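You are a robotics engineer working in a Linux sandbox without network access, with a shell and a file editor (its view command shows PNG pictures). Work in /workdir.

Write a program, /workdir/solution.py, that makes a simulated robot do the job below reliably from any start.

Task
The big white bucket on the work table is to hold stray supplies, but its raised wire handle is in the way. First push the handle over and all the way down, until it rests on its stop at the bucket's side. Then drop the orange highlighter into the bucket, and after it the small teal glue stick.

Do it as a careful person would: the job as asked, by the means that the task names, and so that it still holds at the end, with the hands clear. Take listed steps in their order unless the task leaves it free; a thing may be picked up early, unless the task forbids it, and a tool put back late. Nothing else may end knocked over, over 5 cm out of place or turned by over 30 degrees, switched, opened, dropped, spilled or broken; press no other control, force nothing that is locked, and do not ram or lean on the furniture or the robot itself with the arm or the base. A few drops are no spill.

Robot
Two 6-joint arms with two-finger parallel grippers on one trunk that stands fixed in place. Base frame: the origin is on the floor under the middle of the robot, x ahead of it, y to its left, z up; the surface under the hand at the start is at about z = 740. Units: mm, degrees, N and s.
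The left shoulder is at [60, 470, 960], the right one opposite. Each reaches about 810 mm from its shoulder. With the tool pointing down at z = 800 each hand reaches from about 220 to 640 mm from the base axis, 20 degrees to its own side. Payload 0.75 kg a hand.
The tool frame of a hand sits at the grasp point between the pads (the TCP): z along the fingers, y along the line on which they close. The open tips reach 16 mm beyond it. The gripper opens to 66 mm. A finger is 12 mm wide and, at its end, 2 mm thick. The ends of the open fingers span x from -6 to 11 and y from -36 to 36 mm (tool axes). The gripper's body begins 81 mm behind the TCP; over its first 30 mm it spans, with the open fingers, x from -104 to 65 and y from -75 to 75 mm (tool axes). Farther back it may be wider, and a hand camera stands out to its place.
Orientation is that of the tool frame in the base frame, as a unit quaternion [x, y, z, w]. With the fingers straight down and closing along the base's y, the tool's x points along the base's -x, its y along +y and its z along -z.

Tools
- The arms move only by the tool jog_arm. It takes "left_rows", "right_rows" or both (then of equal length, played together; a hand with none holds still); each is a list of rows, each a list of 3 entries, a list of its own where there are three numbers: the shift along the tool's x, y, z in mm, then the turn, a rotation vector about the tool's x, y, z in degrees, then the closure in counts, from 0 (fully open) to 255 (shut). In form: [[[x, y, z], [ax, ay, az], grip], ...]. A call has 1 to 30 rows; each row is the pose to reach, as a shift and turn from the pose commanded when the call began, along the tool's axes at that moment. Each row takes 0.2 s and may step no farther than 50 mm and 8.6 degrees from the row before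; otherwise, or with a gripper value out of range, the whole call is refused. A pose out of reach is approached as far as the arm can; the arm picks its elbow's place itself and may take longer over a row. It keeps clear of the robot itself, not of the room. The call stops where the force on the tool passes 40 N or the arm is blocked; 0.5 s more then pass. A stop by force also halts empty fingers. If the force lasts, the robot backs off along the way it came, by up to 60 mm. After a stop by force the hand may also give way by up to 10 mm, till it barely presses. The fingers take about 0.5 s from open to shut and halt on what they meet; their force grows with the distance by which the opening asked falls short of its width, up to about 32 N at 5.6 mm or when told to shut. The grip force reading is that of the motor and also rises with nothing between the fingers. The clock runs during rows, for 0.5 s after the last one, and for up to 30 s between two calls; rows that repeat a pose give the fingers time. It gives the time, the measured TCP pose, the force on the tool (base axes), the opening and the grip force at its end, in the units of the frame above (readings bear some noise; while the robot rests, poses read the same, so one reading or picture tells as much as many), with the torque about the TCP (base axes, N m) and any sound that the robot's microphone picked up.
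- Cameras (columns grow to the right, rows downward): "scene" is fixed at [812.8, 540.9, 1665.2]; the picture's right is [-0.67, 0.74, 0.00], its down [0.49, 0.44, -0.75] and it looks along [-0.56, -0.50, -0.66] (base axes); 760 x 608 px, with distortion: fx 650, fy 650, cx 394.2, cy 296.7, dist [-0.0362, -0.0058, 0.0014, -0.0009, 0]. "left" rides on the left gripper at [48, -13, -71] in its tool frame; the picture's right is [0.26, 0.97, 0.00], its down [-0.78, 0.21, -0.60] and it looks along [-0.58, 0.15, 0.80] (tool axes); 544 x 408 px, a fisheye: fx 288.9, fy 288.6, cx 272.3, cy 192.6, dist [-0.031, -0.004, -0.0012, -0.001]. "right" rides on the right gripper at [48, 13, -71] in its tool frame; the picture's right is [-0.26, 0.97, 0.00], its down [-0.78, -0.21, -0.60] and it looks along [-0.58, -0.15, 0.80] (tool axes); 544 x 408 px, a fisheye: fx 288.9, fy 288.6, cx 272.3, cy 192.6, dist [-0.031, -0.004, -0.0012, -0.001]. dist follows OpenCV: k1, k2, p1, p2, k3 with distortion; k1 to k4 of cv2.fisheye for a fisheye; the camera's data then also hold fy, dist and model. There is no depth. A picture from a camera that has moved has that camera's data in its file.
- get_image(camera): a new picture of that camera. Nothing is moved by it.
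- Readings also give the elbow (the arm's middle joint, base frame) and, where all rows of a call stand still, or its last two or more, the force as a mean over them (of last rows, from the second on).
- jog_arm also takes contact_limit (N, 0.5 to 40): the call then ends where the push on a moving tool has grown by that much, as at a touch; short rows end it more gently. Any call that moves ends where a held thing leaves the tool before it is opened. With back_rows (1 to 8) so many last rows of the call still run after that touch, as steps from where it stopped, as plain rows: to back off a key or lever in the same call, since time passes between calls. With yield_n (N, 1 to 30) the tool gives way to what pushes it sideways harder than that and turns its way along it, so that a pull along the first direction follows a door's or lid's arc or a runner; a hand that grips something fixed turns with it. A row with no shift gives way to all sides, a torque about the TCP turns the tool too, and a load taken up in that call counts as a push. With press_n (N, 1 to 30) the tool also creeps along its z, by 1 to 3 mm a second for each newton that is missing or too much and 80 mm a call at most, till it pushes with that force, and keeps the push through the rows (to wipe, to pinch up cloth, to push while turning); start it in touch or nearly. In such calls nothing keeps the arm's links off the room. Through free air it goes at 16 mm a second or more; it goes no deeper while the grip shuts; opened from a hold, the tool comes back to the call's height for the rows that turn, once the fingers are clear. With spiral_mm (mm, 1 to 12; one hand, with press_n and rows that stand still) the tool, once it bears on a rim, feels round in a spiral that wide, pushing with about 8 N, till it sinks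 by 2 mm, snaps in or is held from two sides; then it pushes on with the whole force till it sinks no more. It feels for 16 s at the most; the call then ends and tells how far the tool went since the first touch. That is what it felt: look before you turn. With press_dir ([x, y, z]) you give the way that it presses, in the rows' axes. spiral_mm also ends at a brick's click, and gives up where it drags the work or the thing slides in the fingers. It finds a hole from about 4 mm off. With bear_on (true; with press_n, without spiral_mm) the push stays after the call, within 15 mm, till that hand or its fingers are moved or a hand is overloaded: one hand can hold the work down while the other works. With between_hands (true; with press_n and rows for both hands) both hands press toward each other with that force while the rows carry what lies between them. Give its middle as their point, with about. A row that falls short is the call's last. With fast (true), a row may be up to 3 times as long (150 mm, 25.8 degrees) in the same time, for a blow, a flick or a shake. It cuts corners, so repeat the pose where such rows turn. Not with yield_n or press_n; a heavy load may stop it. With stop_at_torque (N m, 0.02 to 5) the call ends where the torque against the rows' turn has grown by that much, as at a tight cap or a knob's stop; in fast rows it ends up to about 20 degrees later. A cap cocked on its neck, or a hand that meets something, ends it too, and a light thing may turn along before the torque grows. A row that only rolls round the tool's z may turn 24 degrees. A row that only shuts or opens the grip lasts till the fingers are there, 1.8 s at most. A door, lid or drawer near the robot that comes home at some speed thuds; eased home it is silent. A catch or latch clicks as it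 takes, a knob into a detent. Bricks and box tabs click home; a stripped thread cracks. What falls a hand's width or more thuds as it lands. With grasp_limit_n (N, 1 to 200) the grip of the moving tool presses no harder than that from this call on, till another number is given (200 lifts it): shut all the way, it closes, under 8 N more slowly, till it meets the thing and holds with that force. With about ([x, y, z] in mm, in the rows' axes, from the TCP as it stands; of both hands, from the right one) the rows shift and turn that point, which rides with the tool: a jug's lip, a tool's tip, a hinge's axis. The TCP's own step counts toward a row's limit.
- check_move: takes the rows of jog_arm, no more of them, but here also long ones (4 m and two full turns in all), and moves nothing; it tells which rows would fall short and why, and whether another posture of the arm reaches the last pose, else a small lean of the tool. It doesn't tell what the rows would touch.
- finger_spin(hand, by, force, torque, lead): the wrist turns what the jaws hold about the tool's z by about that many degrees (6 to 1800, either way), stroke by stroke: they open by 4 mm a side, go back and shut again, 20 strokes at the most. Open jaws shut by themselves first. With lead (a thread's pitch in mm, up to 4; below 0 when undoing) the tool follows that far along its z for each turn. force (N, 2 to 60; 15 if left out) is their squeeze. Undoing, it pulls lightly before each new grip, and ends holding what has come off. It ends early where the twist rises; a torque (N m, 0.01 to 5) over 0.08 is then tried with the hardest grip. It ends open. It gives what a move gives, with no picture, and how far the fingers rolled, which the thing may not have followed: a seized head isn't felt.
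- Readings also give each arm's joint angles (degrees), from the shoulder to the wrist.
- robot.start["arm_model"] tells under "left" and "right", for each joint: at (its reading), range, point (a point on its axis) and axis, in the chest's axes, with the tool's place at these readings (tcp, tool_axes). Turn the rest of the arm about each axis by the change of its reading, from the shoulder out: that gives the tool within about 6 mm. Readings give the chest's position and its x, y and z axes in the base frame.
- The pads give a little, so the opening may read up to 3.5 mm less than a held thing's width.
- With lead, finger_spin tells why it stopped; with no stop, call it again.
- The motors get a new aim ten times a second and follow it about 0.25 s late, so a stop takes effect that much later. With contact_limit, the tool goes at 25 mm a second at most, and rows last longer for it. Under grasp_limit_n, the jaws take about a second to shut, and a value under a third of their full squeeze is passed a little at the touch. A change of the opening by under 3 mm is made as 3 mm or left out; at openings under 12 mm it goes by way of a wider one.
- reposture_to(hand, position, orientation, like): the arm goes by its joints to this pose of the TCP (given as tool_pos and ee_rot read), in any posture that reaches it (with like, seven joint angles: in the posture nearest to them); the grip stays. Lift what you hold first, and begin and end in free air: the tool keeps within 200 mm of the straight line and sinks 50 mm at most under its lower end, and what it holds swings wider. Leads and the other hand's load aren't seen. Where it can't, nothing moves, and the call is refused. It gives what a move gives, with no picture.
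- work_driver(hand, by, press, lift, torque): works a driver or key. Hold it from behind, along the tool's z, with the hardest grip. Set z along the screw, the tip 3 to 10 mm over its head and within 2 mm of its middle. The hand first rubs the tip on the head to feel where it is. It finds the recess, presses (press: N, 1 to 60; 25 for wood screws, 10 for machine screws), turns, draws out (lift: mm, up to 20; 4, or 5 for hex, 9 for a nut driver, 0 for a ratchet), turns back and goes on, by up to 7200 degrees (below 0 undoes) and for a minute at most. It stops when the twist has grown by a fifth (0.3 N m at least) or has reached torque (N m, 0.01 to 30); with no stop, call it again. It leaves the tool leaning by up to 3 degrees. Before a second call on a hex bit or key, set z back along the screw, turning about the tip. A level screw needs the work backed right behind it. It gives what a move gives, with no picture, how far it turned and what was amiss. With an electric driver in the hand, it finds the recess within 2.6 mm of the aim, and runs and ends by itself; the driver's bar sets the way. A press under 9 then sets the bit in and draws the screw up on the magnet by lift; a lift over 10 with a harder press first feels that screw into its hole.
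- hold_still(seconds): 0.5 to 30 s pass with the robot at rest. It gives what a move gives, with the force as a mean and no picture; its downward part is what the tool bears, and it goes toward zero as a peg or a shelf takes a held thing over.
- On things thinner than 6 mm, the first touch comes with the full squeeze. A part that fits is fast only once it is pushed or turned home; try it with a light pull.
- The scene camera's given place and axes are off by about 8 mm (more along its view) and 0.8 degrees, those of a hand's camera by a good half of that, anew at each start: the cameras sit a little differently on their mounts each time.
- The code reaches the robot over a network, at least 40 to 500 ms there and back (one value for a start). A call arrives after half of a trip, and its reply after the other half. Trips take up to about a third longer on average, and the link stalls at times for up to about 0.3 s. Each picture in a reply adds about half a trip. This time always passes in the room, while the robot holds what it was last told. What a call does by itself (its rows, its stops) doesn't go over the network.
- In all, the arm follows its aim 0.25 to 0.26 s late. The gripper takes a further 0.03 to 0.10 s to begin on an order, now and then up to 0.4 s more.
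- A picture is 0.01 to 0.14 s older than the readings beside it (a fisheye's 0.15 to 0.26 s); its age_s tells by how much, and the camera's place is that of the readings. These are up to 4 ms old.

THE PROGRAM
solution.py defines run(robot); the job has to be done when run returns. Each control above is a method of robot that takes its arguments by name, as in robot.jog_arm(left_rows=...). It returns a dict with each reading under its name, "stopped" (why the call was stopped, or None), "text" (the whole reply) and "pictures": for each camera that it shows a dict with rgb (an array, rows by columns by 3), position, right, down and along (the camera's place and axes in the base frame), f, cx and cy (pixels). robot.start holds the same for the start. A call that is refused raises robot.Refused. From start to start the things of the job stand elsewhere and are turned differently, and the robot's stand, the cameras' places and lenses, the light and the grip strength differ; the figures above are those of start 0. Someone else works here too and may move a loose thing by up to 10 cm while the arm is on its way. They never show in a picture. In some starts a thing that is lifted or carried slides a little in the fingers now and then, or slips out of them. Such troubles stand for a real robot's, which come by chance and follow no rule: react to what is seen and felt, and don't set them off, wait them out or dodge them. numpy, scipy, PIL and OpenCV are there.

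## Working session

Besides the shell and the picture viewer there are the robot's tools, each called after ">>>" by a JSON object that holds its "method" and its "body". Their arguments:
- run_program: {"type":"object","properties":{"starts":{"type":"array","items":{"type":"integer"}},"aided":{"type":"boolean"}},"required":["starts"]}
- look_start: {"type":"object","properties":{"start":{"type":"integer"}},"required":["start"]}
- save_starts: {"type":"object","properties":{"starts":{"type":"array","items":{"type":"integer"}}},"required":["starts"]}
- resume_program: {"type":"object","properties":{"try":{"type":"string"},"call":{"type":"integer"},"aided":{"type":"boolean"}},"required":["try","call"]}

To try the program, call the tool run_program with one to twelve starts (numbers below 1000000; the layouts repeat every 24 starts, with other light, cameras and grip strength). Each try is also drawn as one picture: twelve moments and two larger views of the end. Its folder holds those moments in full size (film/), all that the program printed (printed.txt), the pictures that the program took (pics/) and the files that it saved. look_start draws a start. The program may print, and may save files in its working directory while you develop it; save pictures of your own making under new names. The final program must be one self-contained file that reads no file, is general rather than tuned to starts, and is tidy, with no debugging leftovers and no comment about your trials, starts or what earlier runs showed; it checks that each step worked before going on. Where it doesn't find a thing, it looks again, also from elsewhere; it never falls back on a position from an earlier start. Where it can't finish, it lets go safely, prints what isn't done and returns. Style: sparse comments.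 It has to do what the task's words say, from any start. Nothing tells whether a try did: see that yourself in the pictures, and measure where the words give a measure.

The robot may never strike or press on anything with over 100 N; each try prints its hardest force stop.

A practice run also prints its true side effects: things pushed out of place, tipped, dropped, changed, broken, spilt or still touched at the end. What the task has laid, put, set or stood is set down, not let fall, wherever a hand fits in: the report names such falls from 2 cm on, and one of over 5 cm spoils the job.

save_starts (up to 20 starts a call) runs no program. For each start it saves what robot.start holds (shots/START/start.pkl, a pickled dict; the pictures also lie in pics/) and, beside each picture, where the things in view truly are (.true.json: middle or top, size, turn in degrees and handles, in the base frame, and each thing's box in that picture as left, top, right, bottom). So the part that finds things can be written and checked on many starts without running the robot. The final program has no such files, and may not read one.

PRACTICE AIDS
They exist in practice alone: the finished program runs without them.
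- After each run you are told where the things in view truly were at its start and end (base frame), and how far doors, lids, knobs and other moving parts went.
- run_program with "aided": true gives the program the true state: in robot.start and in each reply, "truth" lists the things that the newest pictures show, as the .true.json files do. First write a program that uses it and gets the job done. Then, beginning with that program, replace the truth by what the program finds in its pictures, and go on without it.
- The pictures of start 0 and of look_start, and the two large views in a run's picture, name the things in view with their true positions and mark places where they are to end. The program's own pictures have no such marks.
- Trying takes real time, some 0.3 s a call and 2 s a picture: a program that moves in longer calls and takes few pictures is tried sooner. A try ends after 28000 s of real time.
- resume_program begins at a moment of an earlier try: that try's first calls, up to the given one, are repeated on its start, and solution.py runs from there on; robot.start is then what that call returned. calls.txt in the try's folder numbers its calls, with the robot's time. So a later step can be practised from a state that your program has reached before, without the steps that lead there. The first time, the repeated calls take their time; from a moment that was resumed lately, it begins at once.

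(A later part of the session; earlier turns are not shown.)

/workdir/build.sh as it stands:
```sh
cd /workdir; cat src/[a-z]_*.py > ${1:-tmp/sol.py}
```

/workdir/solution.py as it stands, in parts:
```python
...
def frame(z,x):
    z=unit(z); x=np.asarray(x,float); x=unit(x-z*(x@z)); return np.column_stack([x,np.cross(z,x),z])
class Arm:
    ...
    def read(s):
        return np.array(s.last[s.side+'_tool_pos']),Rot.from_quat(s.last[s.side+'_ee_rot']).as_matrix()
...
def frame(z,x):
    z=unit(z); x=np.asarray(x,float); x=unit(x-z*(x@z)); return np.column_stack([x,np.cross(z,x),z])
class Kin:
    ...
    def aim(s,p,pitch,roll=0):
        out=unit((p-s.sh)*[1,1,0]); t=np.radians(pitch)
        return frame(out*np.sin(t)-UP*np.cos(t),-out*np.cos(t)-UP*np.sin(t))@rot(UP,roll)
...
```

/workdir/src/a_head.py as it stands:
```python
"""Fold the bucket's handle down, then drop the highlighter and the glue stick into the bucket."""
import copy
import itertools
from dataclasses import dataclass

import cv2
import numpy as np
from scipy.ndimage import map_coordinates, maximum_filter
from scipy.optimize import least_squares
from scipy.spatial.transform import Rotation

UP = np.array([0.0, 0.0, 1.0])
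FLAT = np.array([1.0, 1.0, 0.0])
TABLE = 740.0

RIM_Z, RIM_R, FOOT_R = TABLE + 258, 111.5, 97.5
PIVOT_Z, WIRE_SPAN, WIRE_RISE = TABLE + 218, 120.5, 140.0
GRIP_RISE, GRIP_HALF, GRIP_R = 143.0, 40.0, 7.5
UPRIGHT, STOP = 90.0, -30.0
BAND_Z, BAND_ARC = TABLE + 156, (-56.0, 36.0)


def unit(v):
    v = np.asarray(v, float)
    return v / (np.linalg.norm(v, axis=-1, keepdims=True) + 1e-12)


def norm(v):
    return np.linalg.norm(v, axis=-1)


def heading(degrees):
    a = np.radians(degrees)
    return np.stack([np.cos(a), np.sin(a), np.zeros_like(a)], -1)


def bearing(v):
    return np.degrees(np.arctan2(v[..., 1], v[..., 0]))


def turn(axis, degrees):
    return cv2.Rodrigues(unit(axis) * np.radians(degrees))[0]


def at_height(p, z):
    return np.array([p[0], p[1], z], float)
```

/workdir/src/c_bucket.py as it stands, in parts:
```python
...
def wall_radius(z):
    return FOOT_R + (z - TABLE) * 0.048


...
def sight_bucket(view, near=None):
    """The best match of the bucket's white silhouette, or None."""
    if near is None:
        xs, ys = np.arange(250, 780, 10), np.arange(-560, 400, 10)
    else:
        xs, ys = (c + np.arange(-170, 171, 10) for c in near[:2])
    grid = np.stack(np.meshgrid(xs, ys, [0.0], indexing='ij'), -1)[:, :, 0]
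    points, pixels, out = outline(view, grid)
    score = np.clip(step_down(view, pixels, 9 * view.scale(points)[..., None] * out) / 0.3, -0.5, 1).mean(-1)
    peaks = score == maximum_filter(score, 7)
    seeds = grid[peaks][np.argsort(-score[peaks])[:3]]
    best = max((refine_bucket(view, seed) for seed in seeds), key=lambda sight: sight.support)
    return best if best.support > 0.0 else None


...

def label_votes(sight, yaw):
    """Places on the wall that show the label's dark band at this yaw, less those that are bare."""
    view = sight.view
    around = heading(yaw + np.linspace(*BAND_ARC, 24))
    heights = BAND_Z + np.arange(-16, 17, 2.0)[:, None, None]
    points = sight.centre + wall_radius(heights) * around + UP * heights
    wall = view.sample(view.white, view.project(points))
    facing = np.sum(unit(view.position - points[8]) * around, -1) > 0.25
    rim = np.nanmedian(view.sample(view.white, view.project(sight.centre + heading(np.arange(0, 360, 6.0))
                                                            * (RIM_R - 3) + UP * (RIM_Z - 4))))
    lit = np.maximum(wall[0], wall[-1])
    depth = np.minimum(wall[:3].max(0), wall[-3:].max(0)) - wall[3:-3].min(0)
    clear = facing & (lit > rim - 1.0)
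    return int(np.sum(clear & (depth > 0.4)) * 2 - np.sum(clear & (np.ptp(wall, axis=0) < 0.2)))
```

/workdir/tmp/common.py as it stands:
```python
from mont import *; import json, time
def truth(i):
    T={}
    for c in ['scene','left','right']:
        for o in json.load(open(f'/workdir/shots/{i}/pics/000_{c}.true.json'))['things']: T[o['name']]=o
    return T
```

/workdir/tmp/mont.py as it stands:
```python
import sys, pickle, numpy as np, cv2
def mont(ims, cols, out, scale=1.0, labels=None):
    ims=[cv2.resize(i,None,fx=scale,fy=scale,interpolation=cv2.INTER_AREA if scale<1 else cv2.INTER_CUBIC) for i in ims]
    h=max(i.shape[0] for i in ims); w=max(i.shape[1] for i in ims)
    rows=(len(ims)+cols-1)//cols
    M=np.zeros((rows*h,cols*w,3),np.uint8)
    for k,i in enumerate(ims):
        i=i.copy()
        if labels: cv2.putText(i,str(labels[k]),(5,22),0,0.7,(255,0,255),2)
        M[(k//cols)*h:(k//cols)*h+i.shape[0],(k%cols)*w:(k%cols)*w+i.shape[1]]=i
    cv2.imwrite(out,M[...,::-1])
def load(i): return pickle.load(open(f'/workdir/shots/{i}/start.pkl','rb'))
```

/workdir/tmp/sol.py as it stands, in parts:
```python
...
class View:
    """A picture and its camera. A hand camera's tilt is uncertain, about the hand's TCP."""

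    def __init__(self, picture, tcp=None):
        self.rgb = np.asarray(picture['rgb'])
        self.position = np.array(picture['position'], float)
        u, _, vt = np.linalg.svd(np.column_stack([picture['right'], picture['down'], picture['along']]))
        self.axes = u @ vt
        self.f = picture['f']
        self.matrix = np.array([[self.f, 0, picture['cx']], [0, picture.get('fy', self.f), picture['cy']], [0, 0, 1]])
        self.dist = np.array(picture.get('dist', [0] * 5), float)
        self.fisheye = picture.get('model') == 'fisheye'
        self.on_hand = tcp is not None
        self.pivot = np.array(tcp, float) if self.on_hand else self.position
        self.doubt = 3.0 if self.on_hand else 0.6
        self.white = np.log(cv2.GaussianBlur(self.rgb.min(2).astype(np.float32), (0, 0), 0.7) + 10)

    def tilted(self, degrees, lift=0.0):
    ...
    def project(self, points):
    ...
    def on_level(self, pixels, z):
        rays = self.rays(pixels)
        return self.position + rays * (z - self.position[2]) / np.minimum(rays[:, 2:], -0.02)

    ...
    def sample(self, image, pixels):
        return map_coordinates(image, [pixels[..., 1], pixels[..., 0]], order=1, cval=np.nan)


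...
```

View /workdir/tmp/z.png

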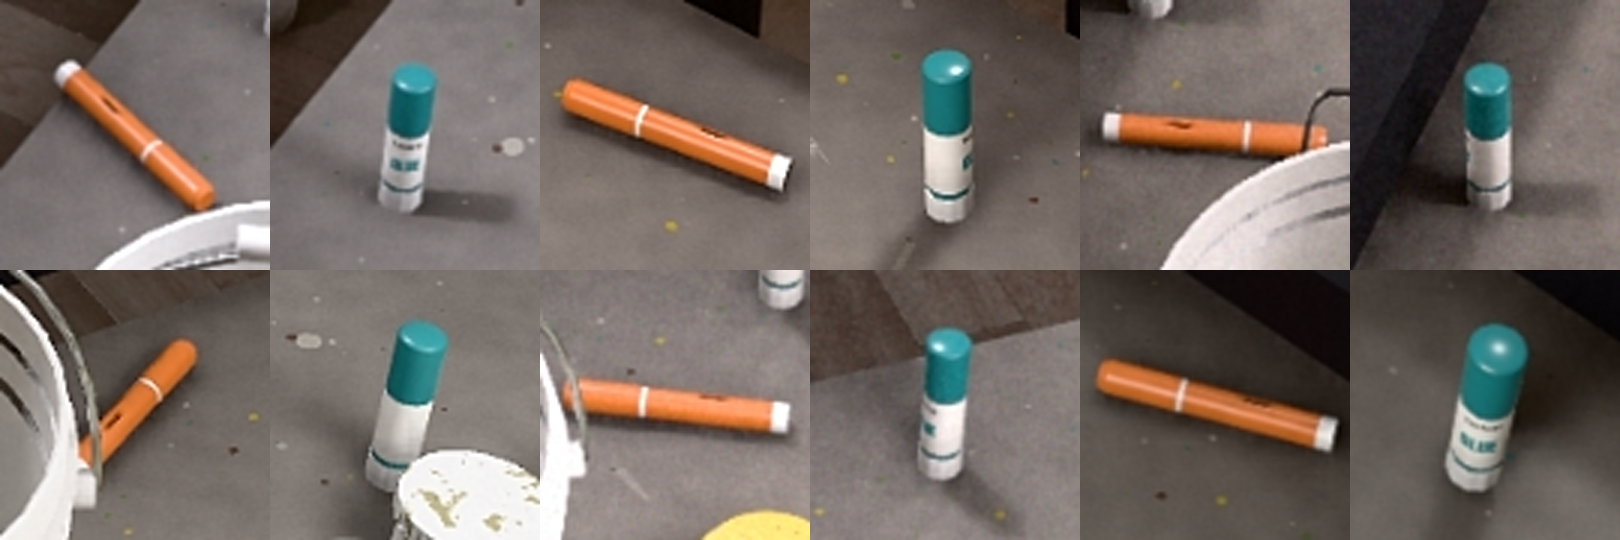

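```bash
cd /workdir
python3 - <<'E'
p='src/a_head.py'; s=open(p).read()
s=s.replace('''

def unit(v):''','''
TIP, OPEN_WIDTH = 16.0, 66.0
DECK_FRONT, DECK_TOP = 178.0, 845.0


@dataclass(frozen=True)
class Kind:
    name: str
    length: float
    radius: float
    coloured: tuple
    hue: tuple
    saturation: float
    can_stand: bool


HIGHLIGHTER = Kind('orange highlighter', 122.0, 8.5, (-57.0, 57.0), (12, 33), 0.42, False)
GLUE_STICK = Kind('teal glue stick', 97.0, 12.3, (12.0, 48.0), (165, 200), 0.50, True)


class Trouble(Exception):
    """A step went wrong in a way that a new attempt may mend."""


def unit(v):''',1)
s+='''def block(xs, ys, zs):
    return np.array(list(itertools.product(xs, ys, zs)), float)


def finger_shape(width, side):
    """Points on one finger in the tool frame."""
    rings = []
    for z in np.linspace(TIP, -81, 10):
        half, thick = np.interp(-z, (-TIP, 38), (7, 25)), np.interp(-z, (-TIP, 38), (3, 24))
        rings.append(block((1 - half, 1 + half), (side * width / 2, side * (width / 2 + thick)), (z,)))
    return np.vstack(rings)


'''
open(p,'w').write(s)
p='src/b_view.py'; s=open(p).read()
s=s.replace("def __init__(self, picture, tcp=None):","def __init__(self, picture, pose=None, width=OPEN_WIDTH):")
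s=s.replace('''        self.on_hand = tcp is not None
        self.pivot = np.array(tcp, float) if self.on_hand else self.position
        self.doubt = 3.0 if self.on_hand else 0.6
        self.white = np.log(cv2.GaussianBlur(self.rgb.min(2).astype(np.float32), (0, 0), 0.7) + 10)
''','''        self.pivot, self.doubt = (pose.p, 3.0) if pose else (self.position, 0.1)
        smooth = cv2.GaussianBlur(self.rgb.astype(np.float32), (0, 0), 0.7)
        self.hue, self.saturation, self.value = cv2.split(cv2.cvtColor(smooth / 255, cv2.COLOR_RGB2HSV))
        self.white = np.log(smooth.min(2) + 10)
        if pose:
            for side in (1, -1):
                self.white[self.covered_by(pose.apply(finger_shape(width - 2, side)), 8)] = np.nan

    def covered_by(self, points, margin=0):
        mask = np.zeros(self.rgb.shape[:2], np.uint8)
        hull = cv2.convexHull(np.round(self.project(points) * 16).astype(np.int32))
        cv2.fillConvexPoly(mask, hull, 1, shift=4)
        if margin:
            cv2.polylines(mask, [hull], True, 1, 2 * margin, shift=4)
        return mask > 0
''')
open(p,'w').write(s)
p='src/c_bucket.py'; s=open(p).read()
s=s.replace("best.support > 0.0","best.support > 0.42")
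a=s.index("def label_votes")
s=s[:a]+'''def label_votes(sight, yaw):
    """Places on the wall that show the label's dark band at this yaw, less those that are bare."""
    view = sight.view
    around = heading(yaw + np.linspace(*BAND_ARC, 24))
    heights = BAND_Z + np.arange(-18, 19, 2.0)[:, None, None]
    points = sight.centre + wall_radius(heights) * around + UP * heights
    wall = view.sample(view.white, view.project(points))
    brim = sight.centre + heading(np.arange(0, 360, 6.0)) * (RIM_R - 3) + UP * (RIM_Z - 4)
    brightness = np.median(np.nan_to_num(view.sample(view.white, view.project(brim))))
    above, below = wall[-4:].max(0), wall[:4].max(0)
    clear = (np.sum(unit(view.position - points[9]) * around, -1) > 0.2) & (np.minimum(above, below) > brightness - 1.2)
    depth = np.minimum(above, below) - wall[4:-4].min(0)
    return int(2 * np.sum(clear & (depth > 0.35)) - np.sum(clear & (depth < 0.12)))


'''
open(p,'w').write(s)
E
cat > src/d_things.py <<'E'
# ---------------------------------------------------------------- the small things in a picture

@dataclass
class Thing:
    kind: Kind
    centre: np.ndarray
    axis: np.ndarray
    match: float = 0.0

    @property
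    def standing(self):
        return self.axis[2] > 0.5

    @property
    def top(self):
        return TABLE + (self.kind.length if self.standing else 2 * self.kind.radius)

    def spine(self):
        reach = self.kind.length / 2 - self.kind.radius
        return self.centre + np.linspace(-reach, reach, 7)[:, None] * self.axis

    def coloured_part(self):
        across = unit(np.cross(self.axis, (1, 0, 0) if self.standing else UP))
        ring = heading(np.arange(0, 360, 30.0))[:, :2] @ [across, np.cross(self.axis, across)] * self.kind.radius
        return np.vstack([self.centre + t * self.axis + ring for t in np.linspace(*self.kind.coloured, 4)])


def colour_mask(view, kind):
    return ((view.hue > kind.hue[0]) & (view.hue < kind.hue[1]) & (view.saturation > kind.saturation)
            & (view.value > 0.4 * np.median(view.value)) & (view.value > 0.1))


def colour_blobs(view, kind):
    mask = cv2.morphologyEx(colour_mask(view, kind).astype(np.uint8), cv2.MORPH_OPEN, np.ones((2, 2), np.uint8))
    gap = 2 * int(2.5 * view.f / max(view.position[2] - TABLE, 100)) + 3 if kind is HIGHLIGHTER else 3
    count, labels, stats, _ = cv2.connectedComponentsWithStats(cv2.dilate(mask, np.ones((gap, gap), np.uint8)))
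    large = [i for i in range(1, count) if stats[i, cv2.CC_STAT_AREA] > 40]
    return [(labels == i) & (mask > 0) for i in sorted(large, key=lambda i: -stats[i, cv2.CC_STAT_AREA])[:25]]


def pixels_of(mask):
    return np.argwhere(mask)[:, ::-1].astype(float)


def overlap(view, thing, blob):
    model = view.covered_by(thing.coloured_part())
    return (model & blob).sum() / ((model & np.isfinite(view.white)) | blob).sum()


def fit_highlighter(view, blob, expected):
    kind = HIGHLIGHTER
    points = view.on_level(pixels_of(blob), TABLE + kind.radius)
    middle = points.mean(0)
    axis = unit(np.linalg.eigh(np.cov(points.T))[1][:, -1] * FLAT)
    low, high = np.percentile((points - middle) @ axis, (0.5, 99.5))
    if not 45 < high - low < 150:
        return None
    shift = (low + high) / 2
    slack = max(np.ptp(kind.coloured) - (high - low), 0) / 2
    if expected is not None:
        shift += np.clip((expected - middle) @ axis - shift, -slack, slack)
    thing = Thing(kind, middle + shift * axis, axis)
    flanks = view.project(thing.spine() + np.cross(axis, UP) * np.array([[[20.0]], [[-20.0]]]))
    plain = np.mean(~(view.sample(view.saturation, flanks) > 0.7 * np.median(view.saturation[blob])))
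    thing.match = overlap(view, thing, blob) * min(plain / 0.6, 1)
    return thing


def fit_glue_stick(view, blob, expected):
    """The teal cap gives the place; the white body tells whether it stands or which way it lies."""
    kind = GLUE_STICK
    middle = pixels_of(blob).mean(0)
    cap = np.mean(kind.coloured)

    def posed(axis):
        z = TABLE + (kind.length / 2 + cap if axis[2] else kind.radius)
        return Thing(kind, view.on_level(middle, z)[0] - cap * axis, axis)

    def whiteness(thing):
        body = thing.centre + np.linspace(-42, 4, 8)[:, None] * thing.axis
        across = unit(np.cross(thing.axis, view.position - thing.centre))
        stripes = view.project(body + np.array([-4, 4, -21, 21])[:, None, None] * across)
        left, right, *flanks = view.sample(view.white, stripes)
        gain = np.fmax(left, right) - np.fmin(*flanks) / 2 - np.fmax(*flanks) / 2
        capped = view.sample(blob.astype(np.float32), stripes[:2]).max(0) > 0.1
        return np.where(capped | np.isnan(gain), 0.5, np.clip(gain / 0.3, 0, 1)).mean()

    things = [posed(UP), max((posed(axis) for axis in heading(np.arange(0, 360, 4.0))), key=whiteness)]
    for thing in things:
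        model = view.covered_by(thing.coloured_part())
        if model.any():
            level = (thing.centre + cap * thing.axis)[2]
            thing.centre = thing.centre + np.subtract(*view.on_level([middle, pixels_of(model).mean(0)], level))
            thing.match = overlap(view, thing, blob) * (0.5 + 0.5 * whiteness(thing)) * (1 if thing.standing else 0.85)
    return max(things, key=lambda thing: thing.match)


def sight_thing(view, kind, expected=None, within=np.inf):
    """The best match of this kind of thing on the table, or None."""
    fit = fit_highlighter if kind is HIGHLIGHTER else fit_glue_stick
    found = []
    for blob in colour_blobs(view, kind):
        x, y, _ = view.on_level(pixels_of(blob).mean(0), TABLE + 40)[0]
        thing = fit(view, blob, expected) if 100 < x < 780 and abs(y) < 680 else None
        if thing and thing.match > 0.0 and (expected is None or norm((thing.centre - expected) * FLAT) < within):
            found.append(thing)
    return max(found, key=lambda thing: thing.match, default=None)


def table_cells(view, centre, reach):
    """Points of the table around centre, and which of them look bare and which look occupied."""
    steps = np.arange(-reach, reach + 1, 5.0)
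    cells = np.stack(np.meshgrid(centre[0] + steps, centre[1] + steps, [TABLE], indexing='ij'), -1)[:, :, 0]
    pixels = view.project(cells)
    saturation, value = view.sample(view.saturation, pixels), view.sample(view.value, pixels)
    grey = np.isfinite(view.sample(view.white, pixels)) & (saturation < 0.3) & (value > 0.15)
    tone = np.median(value[grey]) if grey.any() else 1.0
    bare = grey & (value > 0.5 * tone) & (value < 1.4 * tone)
    occupied = ~bare & (value > 0.9 * tone)
    speck = np.ones((5, 5), np.uint8)
    return (cells, cv2.morphologyEx(bare.astype(np.uint8), cv2.MORPH_CLOSE, speck) > 0,
            cv2.morphologyEx(occupied.astype(np.uint8), cv2.MORPH_OPEN, speck) > 0)


E
cat > src/e_arm.py <<'E'
# ---------------------------------------------------------------- arms

@dataclass
class Pose:
    p: np.ndarray
    axes: np.ndarray

    def apply(self, points):
        return self.p + points @ self.axes.T

    def local(self, points):
        return (points - self.p) @ self.axes

    def moved(self, shift):
        return Pose(self.p + shift, self.axes)

    def line_to(self, other, step):
        spin = cv2.Rodrigues(self.axes.T @ other.axes)[0]
        count = int(max(norm(other.p - self.p) / step, np.degrees(np.linalg.norm(spin)) / 5)) + 1
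        return [Pose(self.p + (other.p - self.p) * t, self.axes @ cv2.Rodrigues(spin * t)[0])
                for t in np.linspace(0, 1, count + 1)[1:]]


def tool_axes(yaw, pitch, roll=0.0):
    """Fingers leaning from straight down toward yaw by pitch, the camera behind them unless rolled."""
    return turn(UP, yaw) @ turn((0, 1, 0), 180 - pitch) @ turn(UP, roll)


def read_pose(reply, side):
    return Pose(np.array(reply[side + '_tool_pos'], float), Rotation.from_quat(reply[side + '_ee_rot']).as_matrix())


class Room:
    """What the arms have to keep clear of."""

    def __init__(self):
        self.bucket = None
        self.handle = None
        self.things = {}
        self.clutter = np.zeros((0, 3))

    def clearance(self, points, radii, skip=()):
        x, z = points[:, 0], points[:, 2]
        gaps = [np.hypot(np.maximum(x - DECK_FRONT, 0), np.maximum(z - DECK_TOP, 0)) + 12]
        if self.bucket is not None:
            r = norm((points - self.bucket) * FLAT)
            outer = np.where(z < RIM_Z - 15, GRIP_RISE - 10, RIM_R)
            gaps.append(np.hypot(np.maximum(np.maximum(r - outer, RIM_R - 8 - r), 0), np.maximum(z - RIM_Z, 0)))
        if self.handle is not None and 'handle' not in skip:
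            gaps.append(cdist(points, self.handle).min(1) - GRIP_R)
        for kind, thing in self.things.items():
            if kind not in skip:
                gaps.append(cdist(points, thing.spine()).min(1) - kind.radius)
        if len(self.clutter) and z.min() < TABLE + 100:
            beside = cdist(points[:, :2], self.clutter[:, :2]).min(1)
            gaps.append(np.hypot(beside, np.maximum(z - TABLE - 58, 0)) + 10)
        return float((np.min(gaps, 0) - radii).min())


class Arm:
    HOUSING = np.vstack([
        block((-24, 24), np.linspace(-75, 75, 7), (-81, -111)),
        block((-104, -80, -55), (-23, 23), (-82, -105, -130)),
        block((42, 65), (-24, 0, 24), (-63, -88)),
    ])

    def __init__(self, robot, side, room):
        self.robot, self.side, self.room = robot, side, room
        model = robot.start['arm_model'][side]
        shoulder, elbow, wrist = np.array(model['point'])[[1, 3, 5]]
        self.shoulder = shoulder + robot.start['chest position']
        self.upper, self.fore, self.hand = norm(np.array([elbow - shoulder, wrist - elbow, model['tcp'] - wrist]))
        lean = (elbow - shoulder) @ unit((wrist - shoulder) * FLAT), (elbow - shoulder)[2]
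        bend = np.degrees(np.arctan2(*lean)) - model['at'][1]
        limits = np.array(model['range'])[[0, 1, 3, 4, 5, 6]] + np.array([0, bend, -bend, 0, 0, 0])[:, None]
        self.low = np.maximum(limits[:, 0] + 4, (-100, -60, 18, -80, 12, -180))
        self.high = np.minimum(limits[:, 1] - 4, (100, 90, 150, 80, 180, 180))
        self.reply = robot.start
        self.aim = self.pose
        self.closure = 0
        self.load = None

    @property
    def pose(self):
        return read_pose(self.reply, self.side)

    @property
    def width(self):
        return self.reply[self.side + '_width']

    def facing(self, point):
        return float(bearing(point - self.shoulder))

    def angles(self, pose):
        """Waist, upper arm from upright, elbow, and the wrist's roll, pitch and roll."""
        wrist = pose.p - self.hand * pose.axes[:, 2] - self.shoulder
        span = norm(wrist)
        elbow = np.arccos(np.clip((span ** 2 - self.upper ** 2 - self.fore ** 2) / (2 * self.upper * self.fore), -1, 1))
        lean = np.arccos(wrist[2] / span) - np.arctan2(self.fore * np.sin(elbow), self.upper + self.fore * np.cos(elbow))
        waist = np.arctan2(wrist[1], wrist[0])
        m = tool_axes(np.degrees(waist), 180 - np.degrees(lean + elbow)).T @ pose.axes
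        return np.degrees([waist, lean, elbow, np.arctan2(m[1, 2], m[0, 2]), np.arccos(np.clip(m[2, 2], -1, 1)),
                           np.arctan2(m[2, 1], -m[2, 0])])

    def reaches(self, pose, spare=0.0):
        q = self.angles(pose)
        return bool(np.all((q >= self.low + spare) & (q <= self.high - spare)))

    def links(self, q):
        """Elbow, wrist and tool pose at these angles."""
        forearm = tool_axes(q[0], 180 - q[1] - q[2])
        elbow = self.shoulder + self.upper * tool_axes(q[0], 180 - q[1])[:, 2]
        wrist = elbow + self.fore * forearm[:, 2]
        axes = forearm @ tool_axes(q[3], 180 - q[4], q[5])
        return elbow, wrist, Pose(wrist + self.hand * axes[:, 2], axes)

    def clearance(self, pose, width=None, skip=()):
        elbow, wrist, _ = self.links(self.angles(pose))
        parts = [(pose.apply(hand_shape(round(self.width if width is None else width))), 0),
                 (np.linspace(wrist, pose.apply(-125 * UP), 4), 40), (np.linspace(elbow, wrist, 9), 38)]
        if self.load:
            parts.append((pose.apply(self.load.spine()), self.load.kind.radius))
        return self.room.clearance(np.vstack([points for points, _ in parts]),
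                                   np.concatenate([np.full(len(points), radius) for points, radius in parts]), skip)

    def raised(self, pose, z):
        """The pose at another height, leaning outward as far as the arm needs."""
        hinge = heading(self.facing(pose.p) - 90)
        options = (Pose(at_height(pose.p, z), turn(hinge, lean) @ pose.axes) for lean in range(0, 70, 5))
        return next((option for option in options if self.reaches(option)), None)

    def swing(self, start, goal):
        a, b = self.angles(start), self.angles(goal)
        fine = [self.links(q)[2] for q in np.linspace(a, b, 21)]
        longest = max(norm(one.p - other.p) for one, other in zip(fine, fine[1:]))
        count = int(max(20 * longest / 28, np.abs(b - a).sum() / 9, np.abs(b - a).max() / 5)) + 1
        return [self.links(q)[2] for q in np.linspace(a, b, count + 1)[1:-1]] + [goal]

    def route(self, goal, skip=()):
        """The lowest way up, across and down that keeps its distance."""
        start = self.aim
        wanted = min(35, self.clearance(start, skip=skip) - 3, self.clearance(goal, skip=skip) - 3)
        best = (-np.inf, None)
        for z in range(int(min(start.p[2], goal.p[2])), 1260, 30):
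            up, over = (end if end.p[2] >= z - 1 else self.raised(end, z) for end in (start, goal))
            if up is None or over is None:
                continue
            ends = (start.line_to(up, 25) if up is not start else [], over.line_to(goal, 20) if over is not goal else [])
            if not all(self.reaches(pose, -3) for pose in ends[0] + ends[1]):
                continue
            across = self.swing(up, over)
            path = ends[0] + across + ends[1]
            gap = min(self.clearance(pose, skip=skip) for pose in path)
            if gap >= wanted:
                return path
            best = max(best, (gap, path), key=lambda option: option[0])
        if best[0] < min(wanted, 12):
            raise Trouble(f'the {self.side} arm has no clear way')
        return best[1]

    def follow(self, path, **limits):
        """Play the poses as rows. Returns False if the robot cut the motion short."""
        for i in range(0, len(path), 30):
            part = path[i:i + 30]
            rows = [[self.aim.local(pose.p).tolist(),
                     Rotation.from_matrix(self.aim.axes.T @ pose.axes).as_rotvec(degrees=True).tolist(),
                     self.closure] for pose in part]
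            self.reply = self.robot.jog_arm(**{self.side + '_rows': rows}, **limits)
            cut_short = self.reply['stopped'] or 'as far as the arm can' in self.reply['text']
            self.aim = self.pose if cut_short else part[-1]
            if self.load and not self.grips(self.load.kind):
                name, self.load = self.load.kind.name, None
                raise Trouble(f'the {name} slipped out of the fingers')
            if cut_short:
                return False
        return True

    def grips(self, kind):
        return -7 < self.width - 2 * kind.radius < 5

    def travel(self, goal, skip=()):
        for _ in range(3):
            if self.follow(self.route(goal, skip)):
                return
        raise Trouble(f'the {self.side} arm was stopped on its way')

    def slide(self, goal, step=12, **limits):
        """Go straight to the goal, allowing for how far the soft joints now trail the command."""
        return self.follow(self.aim.line_to(Pose(self.aim.p + goal.p - self.pose.p, goal.axes), step), **limits)

    def settle(self, goal, tolerance=3.0, **limits):
        for _ in range(4):
            if norm(goal.p - self.pose.p) < tolerance or not self.slide(goal, **limits):
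                break

    def set_width(self, width):
        closure = int(np.clip(round(255 * (1 - width / OPEN_WIDTH)), 0, 255))
        if closure != self.closure:
            self.closure = closure
            self.follow([self.aim] * 4)

    def look(self):
        self.reply = self.robot.hold_still(seconds=0.5)
        return View(self.robot.get_image(camera=self.side)['pictures'][self.side], self.pose, self.width)


@lru_cache(maxsize=None)
def hand_shape(width):
    return np.vstack([finger_shape(width, 1), finger_shape(width, -1), Arm.HOUSING])


E
sed -i 's/^from dataclasses import dataclass/from dataclasses import dataclass\nfrom functools import lru_cache/; s/^from scipy.optimize import least_squares/from scipy.optimize import least_squares\nfrom scipy.spatial.distance import cdist/' src/a_head.py
sh build.sh; cd tmp; cat >> common.py <<'E'
def view(s,c):
    import sol
    return sol.View(s['pictures'][c]) if c=='scene' else sol.View(s['pictures'][c],sol.read_pose(s,c),s[c+'_width'])
E
cat > t7.py <<'E'
from common import *; from sol import *
for c in ['scene','left','right']:
 for kind,n in [(HIGHLIGHTER,'highlighter'),(GLUE_STICK,'glue stick')]:
  o=[];t=time.time(); good=[]
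  for i in range(40):
    s=load(i); V=view(s,c); th=sight_thing(V,kind); T=truth(i)[n]
    if th is None: o.append(f'{i}:-'); continue
    e=th.centre-T['centre']; dy=(bearing(th.axis)-T['yaw']+90)%180-90
    if norm(e[:2])<(40 if c=='scene' else 90) and th.standing==kind.can_stand and th.match>0.55: good.append((th.match,0 if th.standing else abs(dy))); continue
    o.append(f'{i}:{th.match:.2f}({e[0]:.0f},{e[1]:.0f}){"S" if th.standing else round(dy)}')
  print(c,n,round((time.time()-t)/40,2),len(good),np.percentile(good,[0,50,100],axis=0).round(2).T.tolist(),' '.join(o))
class Rb: start=load(7)
A=Arm(Rb,'left',Room()); q=A.angles(A.pose); print(q,A.links(q)[2].p,A.pose.p,A.links(q)[0],abs(A.links(q)[2].axes-A.pose.axes).max(),A.low,A.high)
E
python3 t7.py
```

```text
scene highlighter 0.06 37 [[0.64, 0.85, 0.9], [0.02, 0.64, 2.33]] 8:0.54(4,16)2 12:0.42(6,2)3 15:0.40(-46,213)-48
scene glue stick 0.08 28 [[0.55, 0.64, 0.82], [0.0, 0.0, 0.0]] 0:0.45(17,3)S 2:0.70(-6,49)89 5:0.71(28,66)-51 6:0.46(7,-7)S 9:0.45(-21,12)S 13:0.69(3,22)41 15:0.55(11,-15)S 16:0.55(5,-7)S 24:0.47(5,8)S 26:0.52(-10,-4)S 28:0.43(-41,61)3 32:0.65(-12,-17)79
left highlighter 0.03 28 [[0.59, 0.82, 0.91], [0.12, 2.43, 7.59]] 9:0.36(-11,-27)6 10:1.00(478,265)-1 13:0.83(317,-14)-8 15:1.00(483,112)20 17:0.37(-11,-16)1 20:0.35(496,135)19 22:- 28:- 31:1.00(408,132)-34 33:0.95(261,251)4 36:1.00(393,109)40 39:0.83(316,-14)-34
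left glue stick 0.04 1 [[0.57, 0.57, 0.57], [0.0, 0.0, 0.0]] 0:0.46(15,16)S 1:0.70(23,-43)88 2:0.51(-2,3)S 3:0.41(33,-21)S 4:0.51(-40,-6)S 5:0.35(-19,-14)S 6:0.52(-3,-9)S 7:0.35(19,11)S 8:0.26(-9,-17)S 9:0.54(-0,-37)S 10:0.60(299,77)S 11:0.59(39,-43)3 12:0.10(587,203)-4 13:0.45(-4,-12)S 14:0.29(-1,3)S 15:0.47(-26,19)S 16:0.50(9,39)S 17:0.40(-11,-14)S 18:0.66(11,-24)-68 19:0.49(9,16)S 21:0.43(-5,8)S 22:0.51(15,44)S 23:0.55(17,17)S 24:0.44(12,15)S 25:0.68(21,-39)-88 26:0.35(-1,18)S 27:0.36(35,-19)S 28:0.64(-42,-48)67 29:0.32(-16,-16)S 30:0.48(-2,-15)S 31:0.11(578,219)56 32:0.58(23,-108)-85 33:0.53(17,-60)70 34:0.63(295,76)S 35:0.49(0,18)S 36:0.09(580,201)-4 37:0.52(-5,-13)S 38:0.22(3,6)S 39:0.40(-17,19)S
right highlighter 0.04 18 [[0.57, 0.74, 0.9], [0.14, 2.71, 4.79]] 0:0.83(231,-230)26 2:0.34(14,-2)-14 3:- 5:0.46(9,6)-7 7:0.46(339,-520)-3 9:0.83(500,-555)42 15:0.83(302,-200)-53 17:0.32(17,-73)1 18:0.04(429,-653)56 20:- 21:0.16(396,-570)47 22:0.73(269,-157)81 23:0.83(456,-720)-20 24:0.05(427,-750)6 25:0.35(12,-22)-2 26:0.31(-91,-265)-65 27:0.15(-18,-667)-30 29:1.00(489,-4)73 31:0.04(355,-731)8 32:0.49(83,-591)45 36:0.50(189,-606)59 38:0.44(-8,41)2
right glue stick 0.03 4 [[0.56, 0.59, 0.78], [0.0, 0.0, 0.0]] 0:0.38(-1,-21)78 1:0.48(23,-4)40 2:- 3:- 4:0.48(6,22)S 5:- 6:0.40(14,12)-49 7:- 8:0.32(-33,15)S 9:0.36(4,-15)S 10:0.51(15,7)S 11:0.63(57,75)-33 12:0.75(451,98)S 13:0.46(21,35)-11 14:0.53(-14,113)-58 15:- 16:0.46(14,12)-19 17:- 18:- 19:0.50(43,27)62 20:- 21:- 22:0.60(-24,58)-46 23:0.60(7,7)65 24:- 26:- 27:- 28:0.46(14,15)S 29:0.40(19,27)-43 30:0.56(19,8)-41 31:- 32:- 36:- 37:0.54(19,23)-11 38:- 39:0.44(-7,26)-57
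[-59.67278959  32.06434872  22.76031616  -0.15153652 125.64555401
 -59.76059513] [ 264.6  119.4 1192.2] [ 264.6  119.4 1192.2] [ 141.97951441  329.86170018 1219.17531931] 1.8997000153508914e-12 [-100.  -60.   18.  -80.   12. -171.] [100.          77.22958413 150.          80.         122.
 171.        ]
```

```bash
cd /workdir/tmp; cat > t8.py <<'E'
from common import *; from sol import *
ims=[];lab=[]
for c,L in [('scene',[0,2,5,6,9,13,28,32]),('left',[1,5,7,8,14,18,31,38]),('right',[0,1,6,11,16,22,30,39])]:
  for i in L:
    s=load(i); V=view(s,c); T={o['name']:o for o in json.load(open(f'../shots/{i}/pics/000_{c}.true.json'))['things']}
    b=T['glue stick']['box']; x,y=(b[0]+b[2])//2,(b[1]+b[3])//2; S=3
    im=cv2.resize(V.rgb,None,fx=S,fy=S,interpolation=cv2.INTER_CUBIC)
    for bl in colour_blobs(V,GLUE_STICK):
        cv2.drawContours(im,cv2.findContours(np.kron(bl,np.ones((S,S))).astype(np.uint8),cv2.RETR_LIST,1)[0],-1,(255,0,0),1)
    th=sight_thing(V,GLUE_STICK)
    if th:
        cv2.polylines(im,[cv2.convexHull(((V.project(th.coloured_part())+.5)*S).astype(np.int32))],True,(255,255,0),1)
        cv2.polylines(im,[((V.project(th.spine())+.5)*S).astype(np.int32)],False,(0,0,255),1)
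    im=cv2.copyMakeBorder(im,120,120,120,120,0); ims.append(im[y*S+10:y*S+230,x*S+10:x*S+230]); lab.append(f'{i} {th.match:.2f}{"S" if th.standing else "L"}' if th else i)
mont(ims,8,'z.png',1,lab)
E
python3 t8.py
```

```text
Traceback (most recent call last):
  File "/workdir/tmp/t8.py", line 15, in <module>
    mont(ims,8,'z.png',1,lab)
    ~~~~^^^^^^^^^^^^^^^^^^^^^
  File "/workdir/tmp/mont.py", line 3, in mont
    ims=[cv2.resize(i,None,fx=scale,fy=scale,interpolation=cv2.INTER_AREA if scale<1 else cv2.INTER_CUBIC) for i in ims]
         ~~~~~~~~~~^^^^^^^^^^^^^^^^^^^^^^^^^^^^^^^^^^^^^^^^^^^^^^^^^^^^^^^^^^^^^^^^^^^^^^^^^^^^^^^^^^^^^^^
cv2.error: OpenCV(4.12.0) /io/opencv/modules/imgproc/src/resize.cpp:4208: error: (-215:Assertion failed) !ssize.empty() in function 'resize'
```

View /workdir/tmp/z.png

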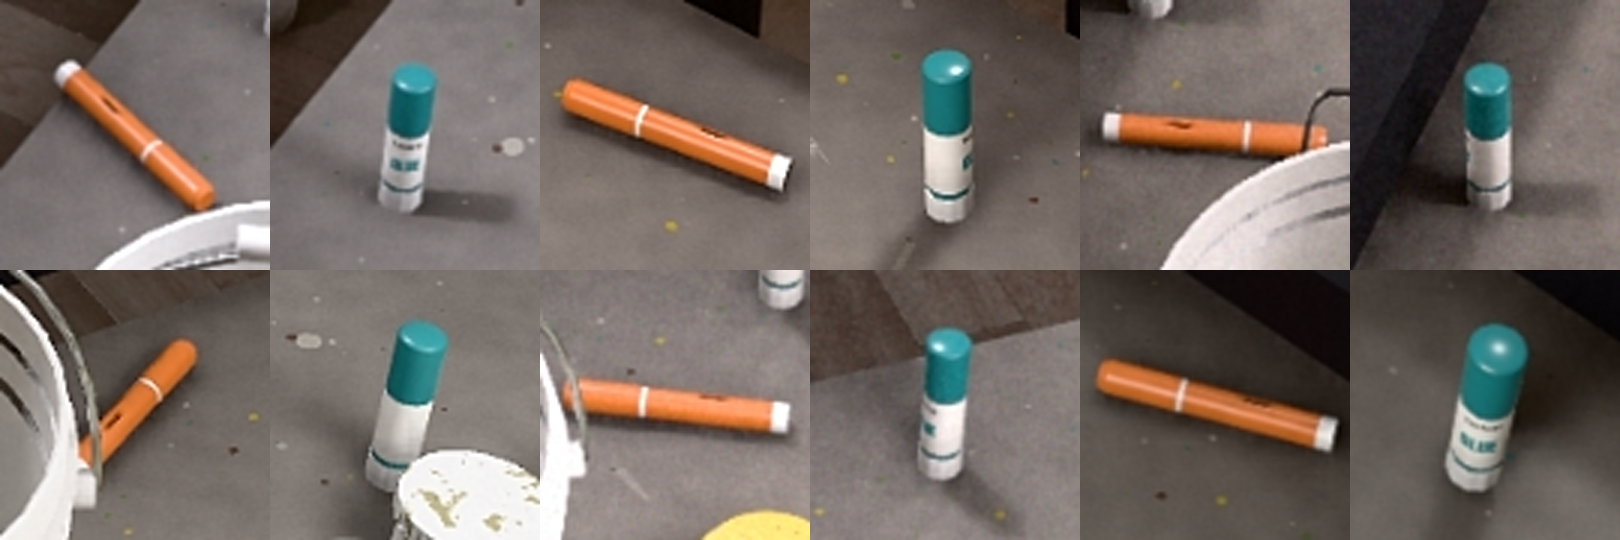

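```bash
cd /workdir; python3 - <<'E'
p='src/d_things.py'; s=open(p).read()
a=s.index("def colour_mask"); b=s.index("def pixels_of")
s=s[:a]+'''def colour_mask(view, kind, saturation=None):
    return ((view.hue > kind.hue[0]) & (view.hue < kind.hue[1]) & (view.saturation > (saturation or kind.saturation))
            & (view.value > max(0.4 * np.median(view.value), 0.1)))


def colour_blobs(view, kind):
    """Convex patches of the thing's colour, each with the share of it that has the colour."""
    mask = (colour_mask(view, kind) & np.isfinite(view.white)).astype(np.uint8)
    mask = cv2.morphologyEx(mask, cv2.MORPH_OPEN, np.ones((3, 3), np.uint8))
    gap = 2 * int(kind.seam * view.f / max(view.position[2] - TABLE, 100) + 0.99) + 1
    count, labels, stats, _ = cv2.connectedComponentsWithStats(cv2.dilate(mask, np.ones((gap, gap), np.uint8)))
    for i in 1 + np.argsort(-stats[1:, cv2.CC_STAT_AREA])[:20]:
        patch = (labels == i) & (mask > 0)
        if patch.sum() >= 25:
            hull = cv2.fillConvexPoly(np.zeros_like(mask), cv2.convexHull(cv2.findNonZero(patch.astype(np.uint8))), 1)
            yield hull > 0, patch.sum() / hull.sum()


'''+s[b:]
s=s.replace('''    return (model & blob).sum() / ((model & np.isfinite(view.white)) | blob).sum()''','''    shown = model & np.isfinite(view.white)
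    return (model & blob).sum() / max((shown | blob).sum(), 0.6 * model.sum())''')
s=s.replace("for blob in colour_blobs(view, kind):","for blob, filled in colour_blobs(view, kind):")
s=s.replace("if thing and thing.match > 0.0 and","if thing:\n            thing.match *= min(filled / 0.75, 1)\n        if thing and thing.match > 0.0 and")
s=s.replace("def colour_mask(view, kind, saturation=None)","def colour_mask(view, kind)").replace("(saturation or kind.saturation)","kind.saturation")
open(p,'w').write(s)
p='src/a_head.py'; s=open(p).read()
s=s.replace("    coloured: tuple\n","    coloured: tuple\n    seam: float\n").replace("(-57.0, 57.0), (12, 33), 0.42","(-57.0, 57.0), 2.5, (12, 33), 0.40").replace("(12.0, 48.0), (165, 200), 0.50","(12.0, 47.0), 0.0, (165, 200), 0.38")
open(p,'w').write(s)
p='src/b_view.py'; s=open(p).read()
s=s.replace('''        hull = cv2.convexHull(np.round(self.project(points) * 16).astype(np.int32))
        cv2.fillConvexPoly(mask, hull, 1, shift=4)
''','''        hull = cv2.convexHull(np.round(self.project(points) * 16).astype(np.int32))
        cv2.fillConvexPoly(mask, hull, 255, cv2.LINE_AA, 4)
''').replace("cv2.polylines(mask, [hull], True, 1, 2 * margin, shift=4)\n        return mask > 0","cv2.polylines(mask, [hull], True, 255, 2 * margin, shift=4)\n        return mask > 240")
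open(p,'w').write(s)
E
sh build.sh; cd tmp; sed -i 's/for bl in colour_blobs/for bl,_ in colour_blobs/; s/x,y=(b\[0\]+b\[2\])\/\/2,(b\[1\]+b\[3\])\/\/2;/x,y=max(0,(b[0]+b[2])\/\/2),max(0,(b[1]+b[3])\/\/2);/' t8.py; python3 t7.py | cut -c1-900; python3 t8.py
```

```text
scene highlighter 0.08 37 [[0.59, 0.78, 0.91], [0.01, 0.66, 2.63]] 6:0.73(-151,-397)30 12:0.42(3,3)3 15:0.24(-48,216)-47
scene glue stick 0.09 39 [[0.56, 0.83, 0.94], [0.0, 0.0, 0.0]] 13:0.78(34,-24)S
left highlighter 0.03 34 [[0.55, 0.73, 0.91], [0.08, 2.38, 8.09]] 9:0.38(-14,-32)4 15:0.14(196,136)-38 20:0.24(518,140)17 22:- 28:- 39:-
left glue stick 0.05 33 [[0.55, 0.71, 0.92], [0.0, 0.0, 0.0]] 8:0.66(30,-99)-81 11:- 12:0.22(585,201)0 18:- 31:0.24(571,216)56 35:0.14(-11,20)S 36:0.35(524,187)S
right highlighter 0.04 22 [[0.58, 0.79, 0.89], [0.08, 2.47, 4.89]] 2:0.36(12,-5)-14 3:- 5:0.59(240,-526)56 7:0.54(340,-524)-7 15:- 17:0.53(13,-76)1 18:- 20:- 21:- 22:- 23:0.63(514,-664)-8 24:- 25:0.38(-2,-33)0 26:0.46(-94,-268)-65 27:- 31:0.03(354,-730)11 32:- 36:0.38(41,-20)-6
right glue stick 0.03 17 [[0.56, 0.75, 0.88], [0.0, 0.0, 0.0]] 1:0.73(22,-5)40 2:- 3:- 5:- 6:0.64(10,12)-53 7:- 8:0.71(-23,48)59 12:- 15:- 16:0.72(14,12)-15 17:- 18:- 20:- 21:- 24:- 25:- 26:- 27:- 29:0.68(16,29)-47 31:- 32:- 36:- 39:0.74(-7,25)-53
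[-59.67278959  32.06434872  22.76031616  -0.15153652 125.64555401
 -59.76059513] [ 264.6  119.4 1192.2] [ 264.6  119.4 1192.2] [ 141.97951441  329.86170018 1219.17531931] 1.8997000153508914e-12 [-100.  -60.   18.  -80.   12. -171.] [100.          77.22958413 150.          80.         122.
 171.        ]
```

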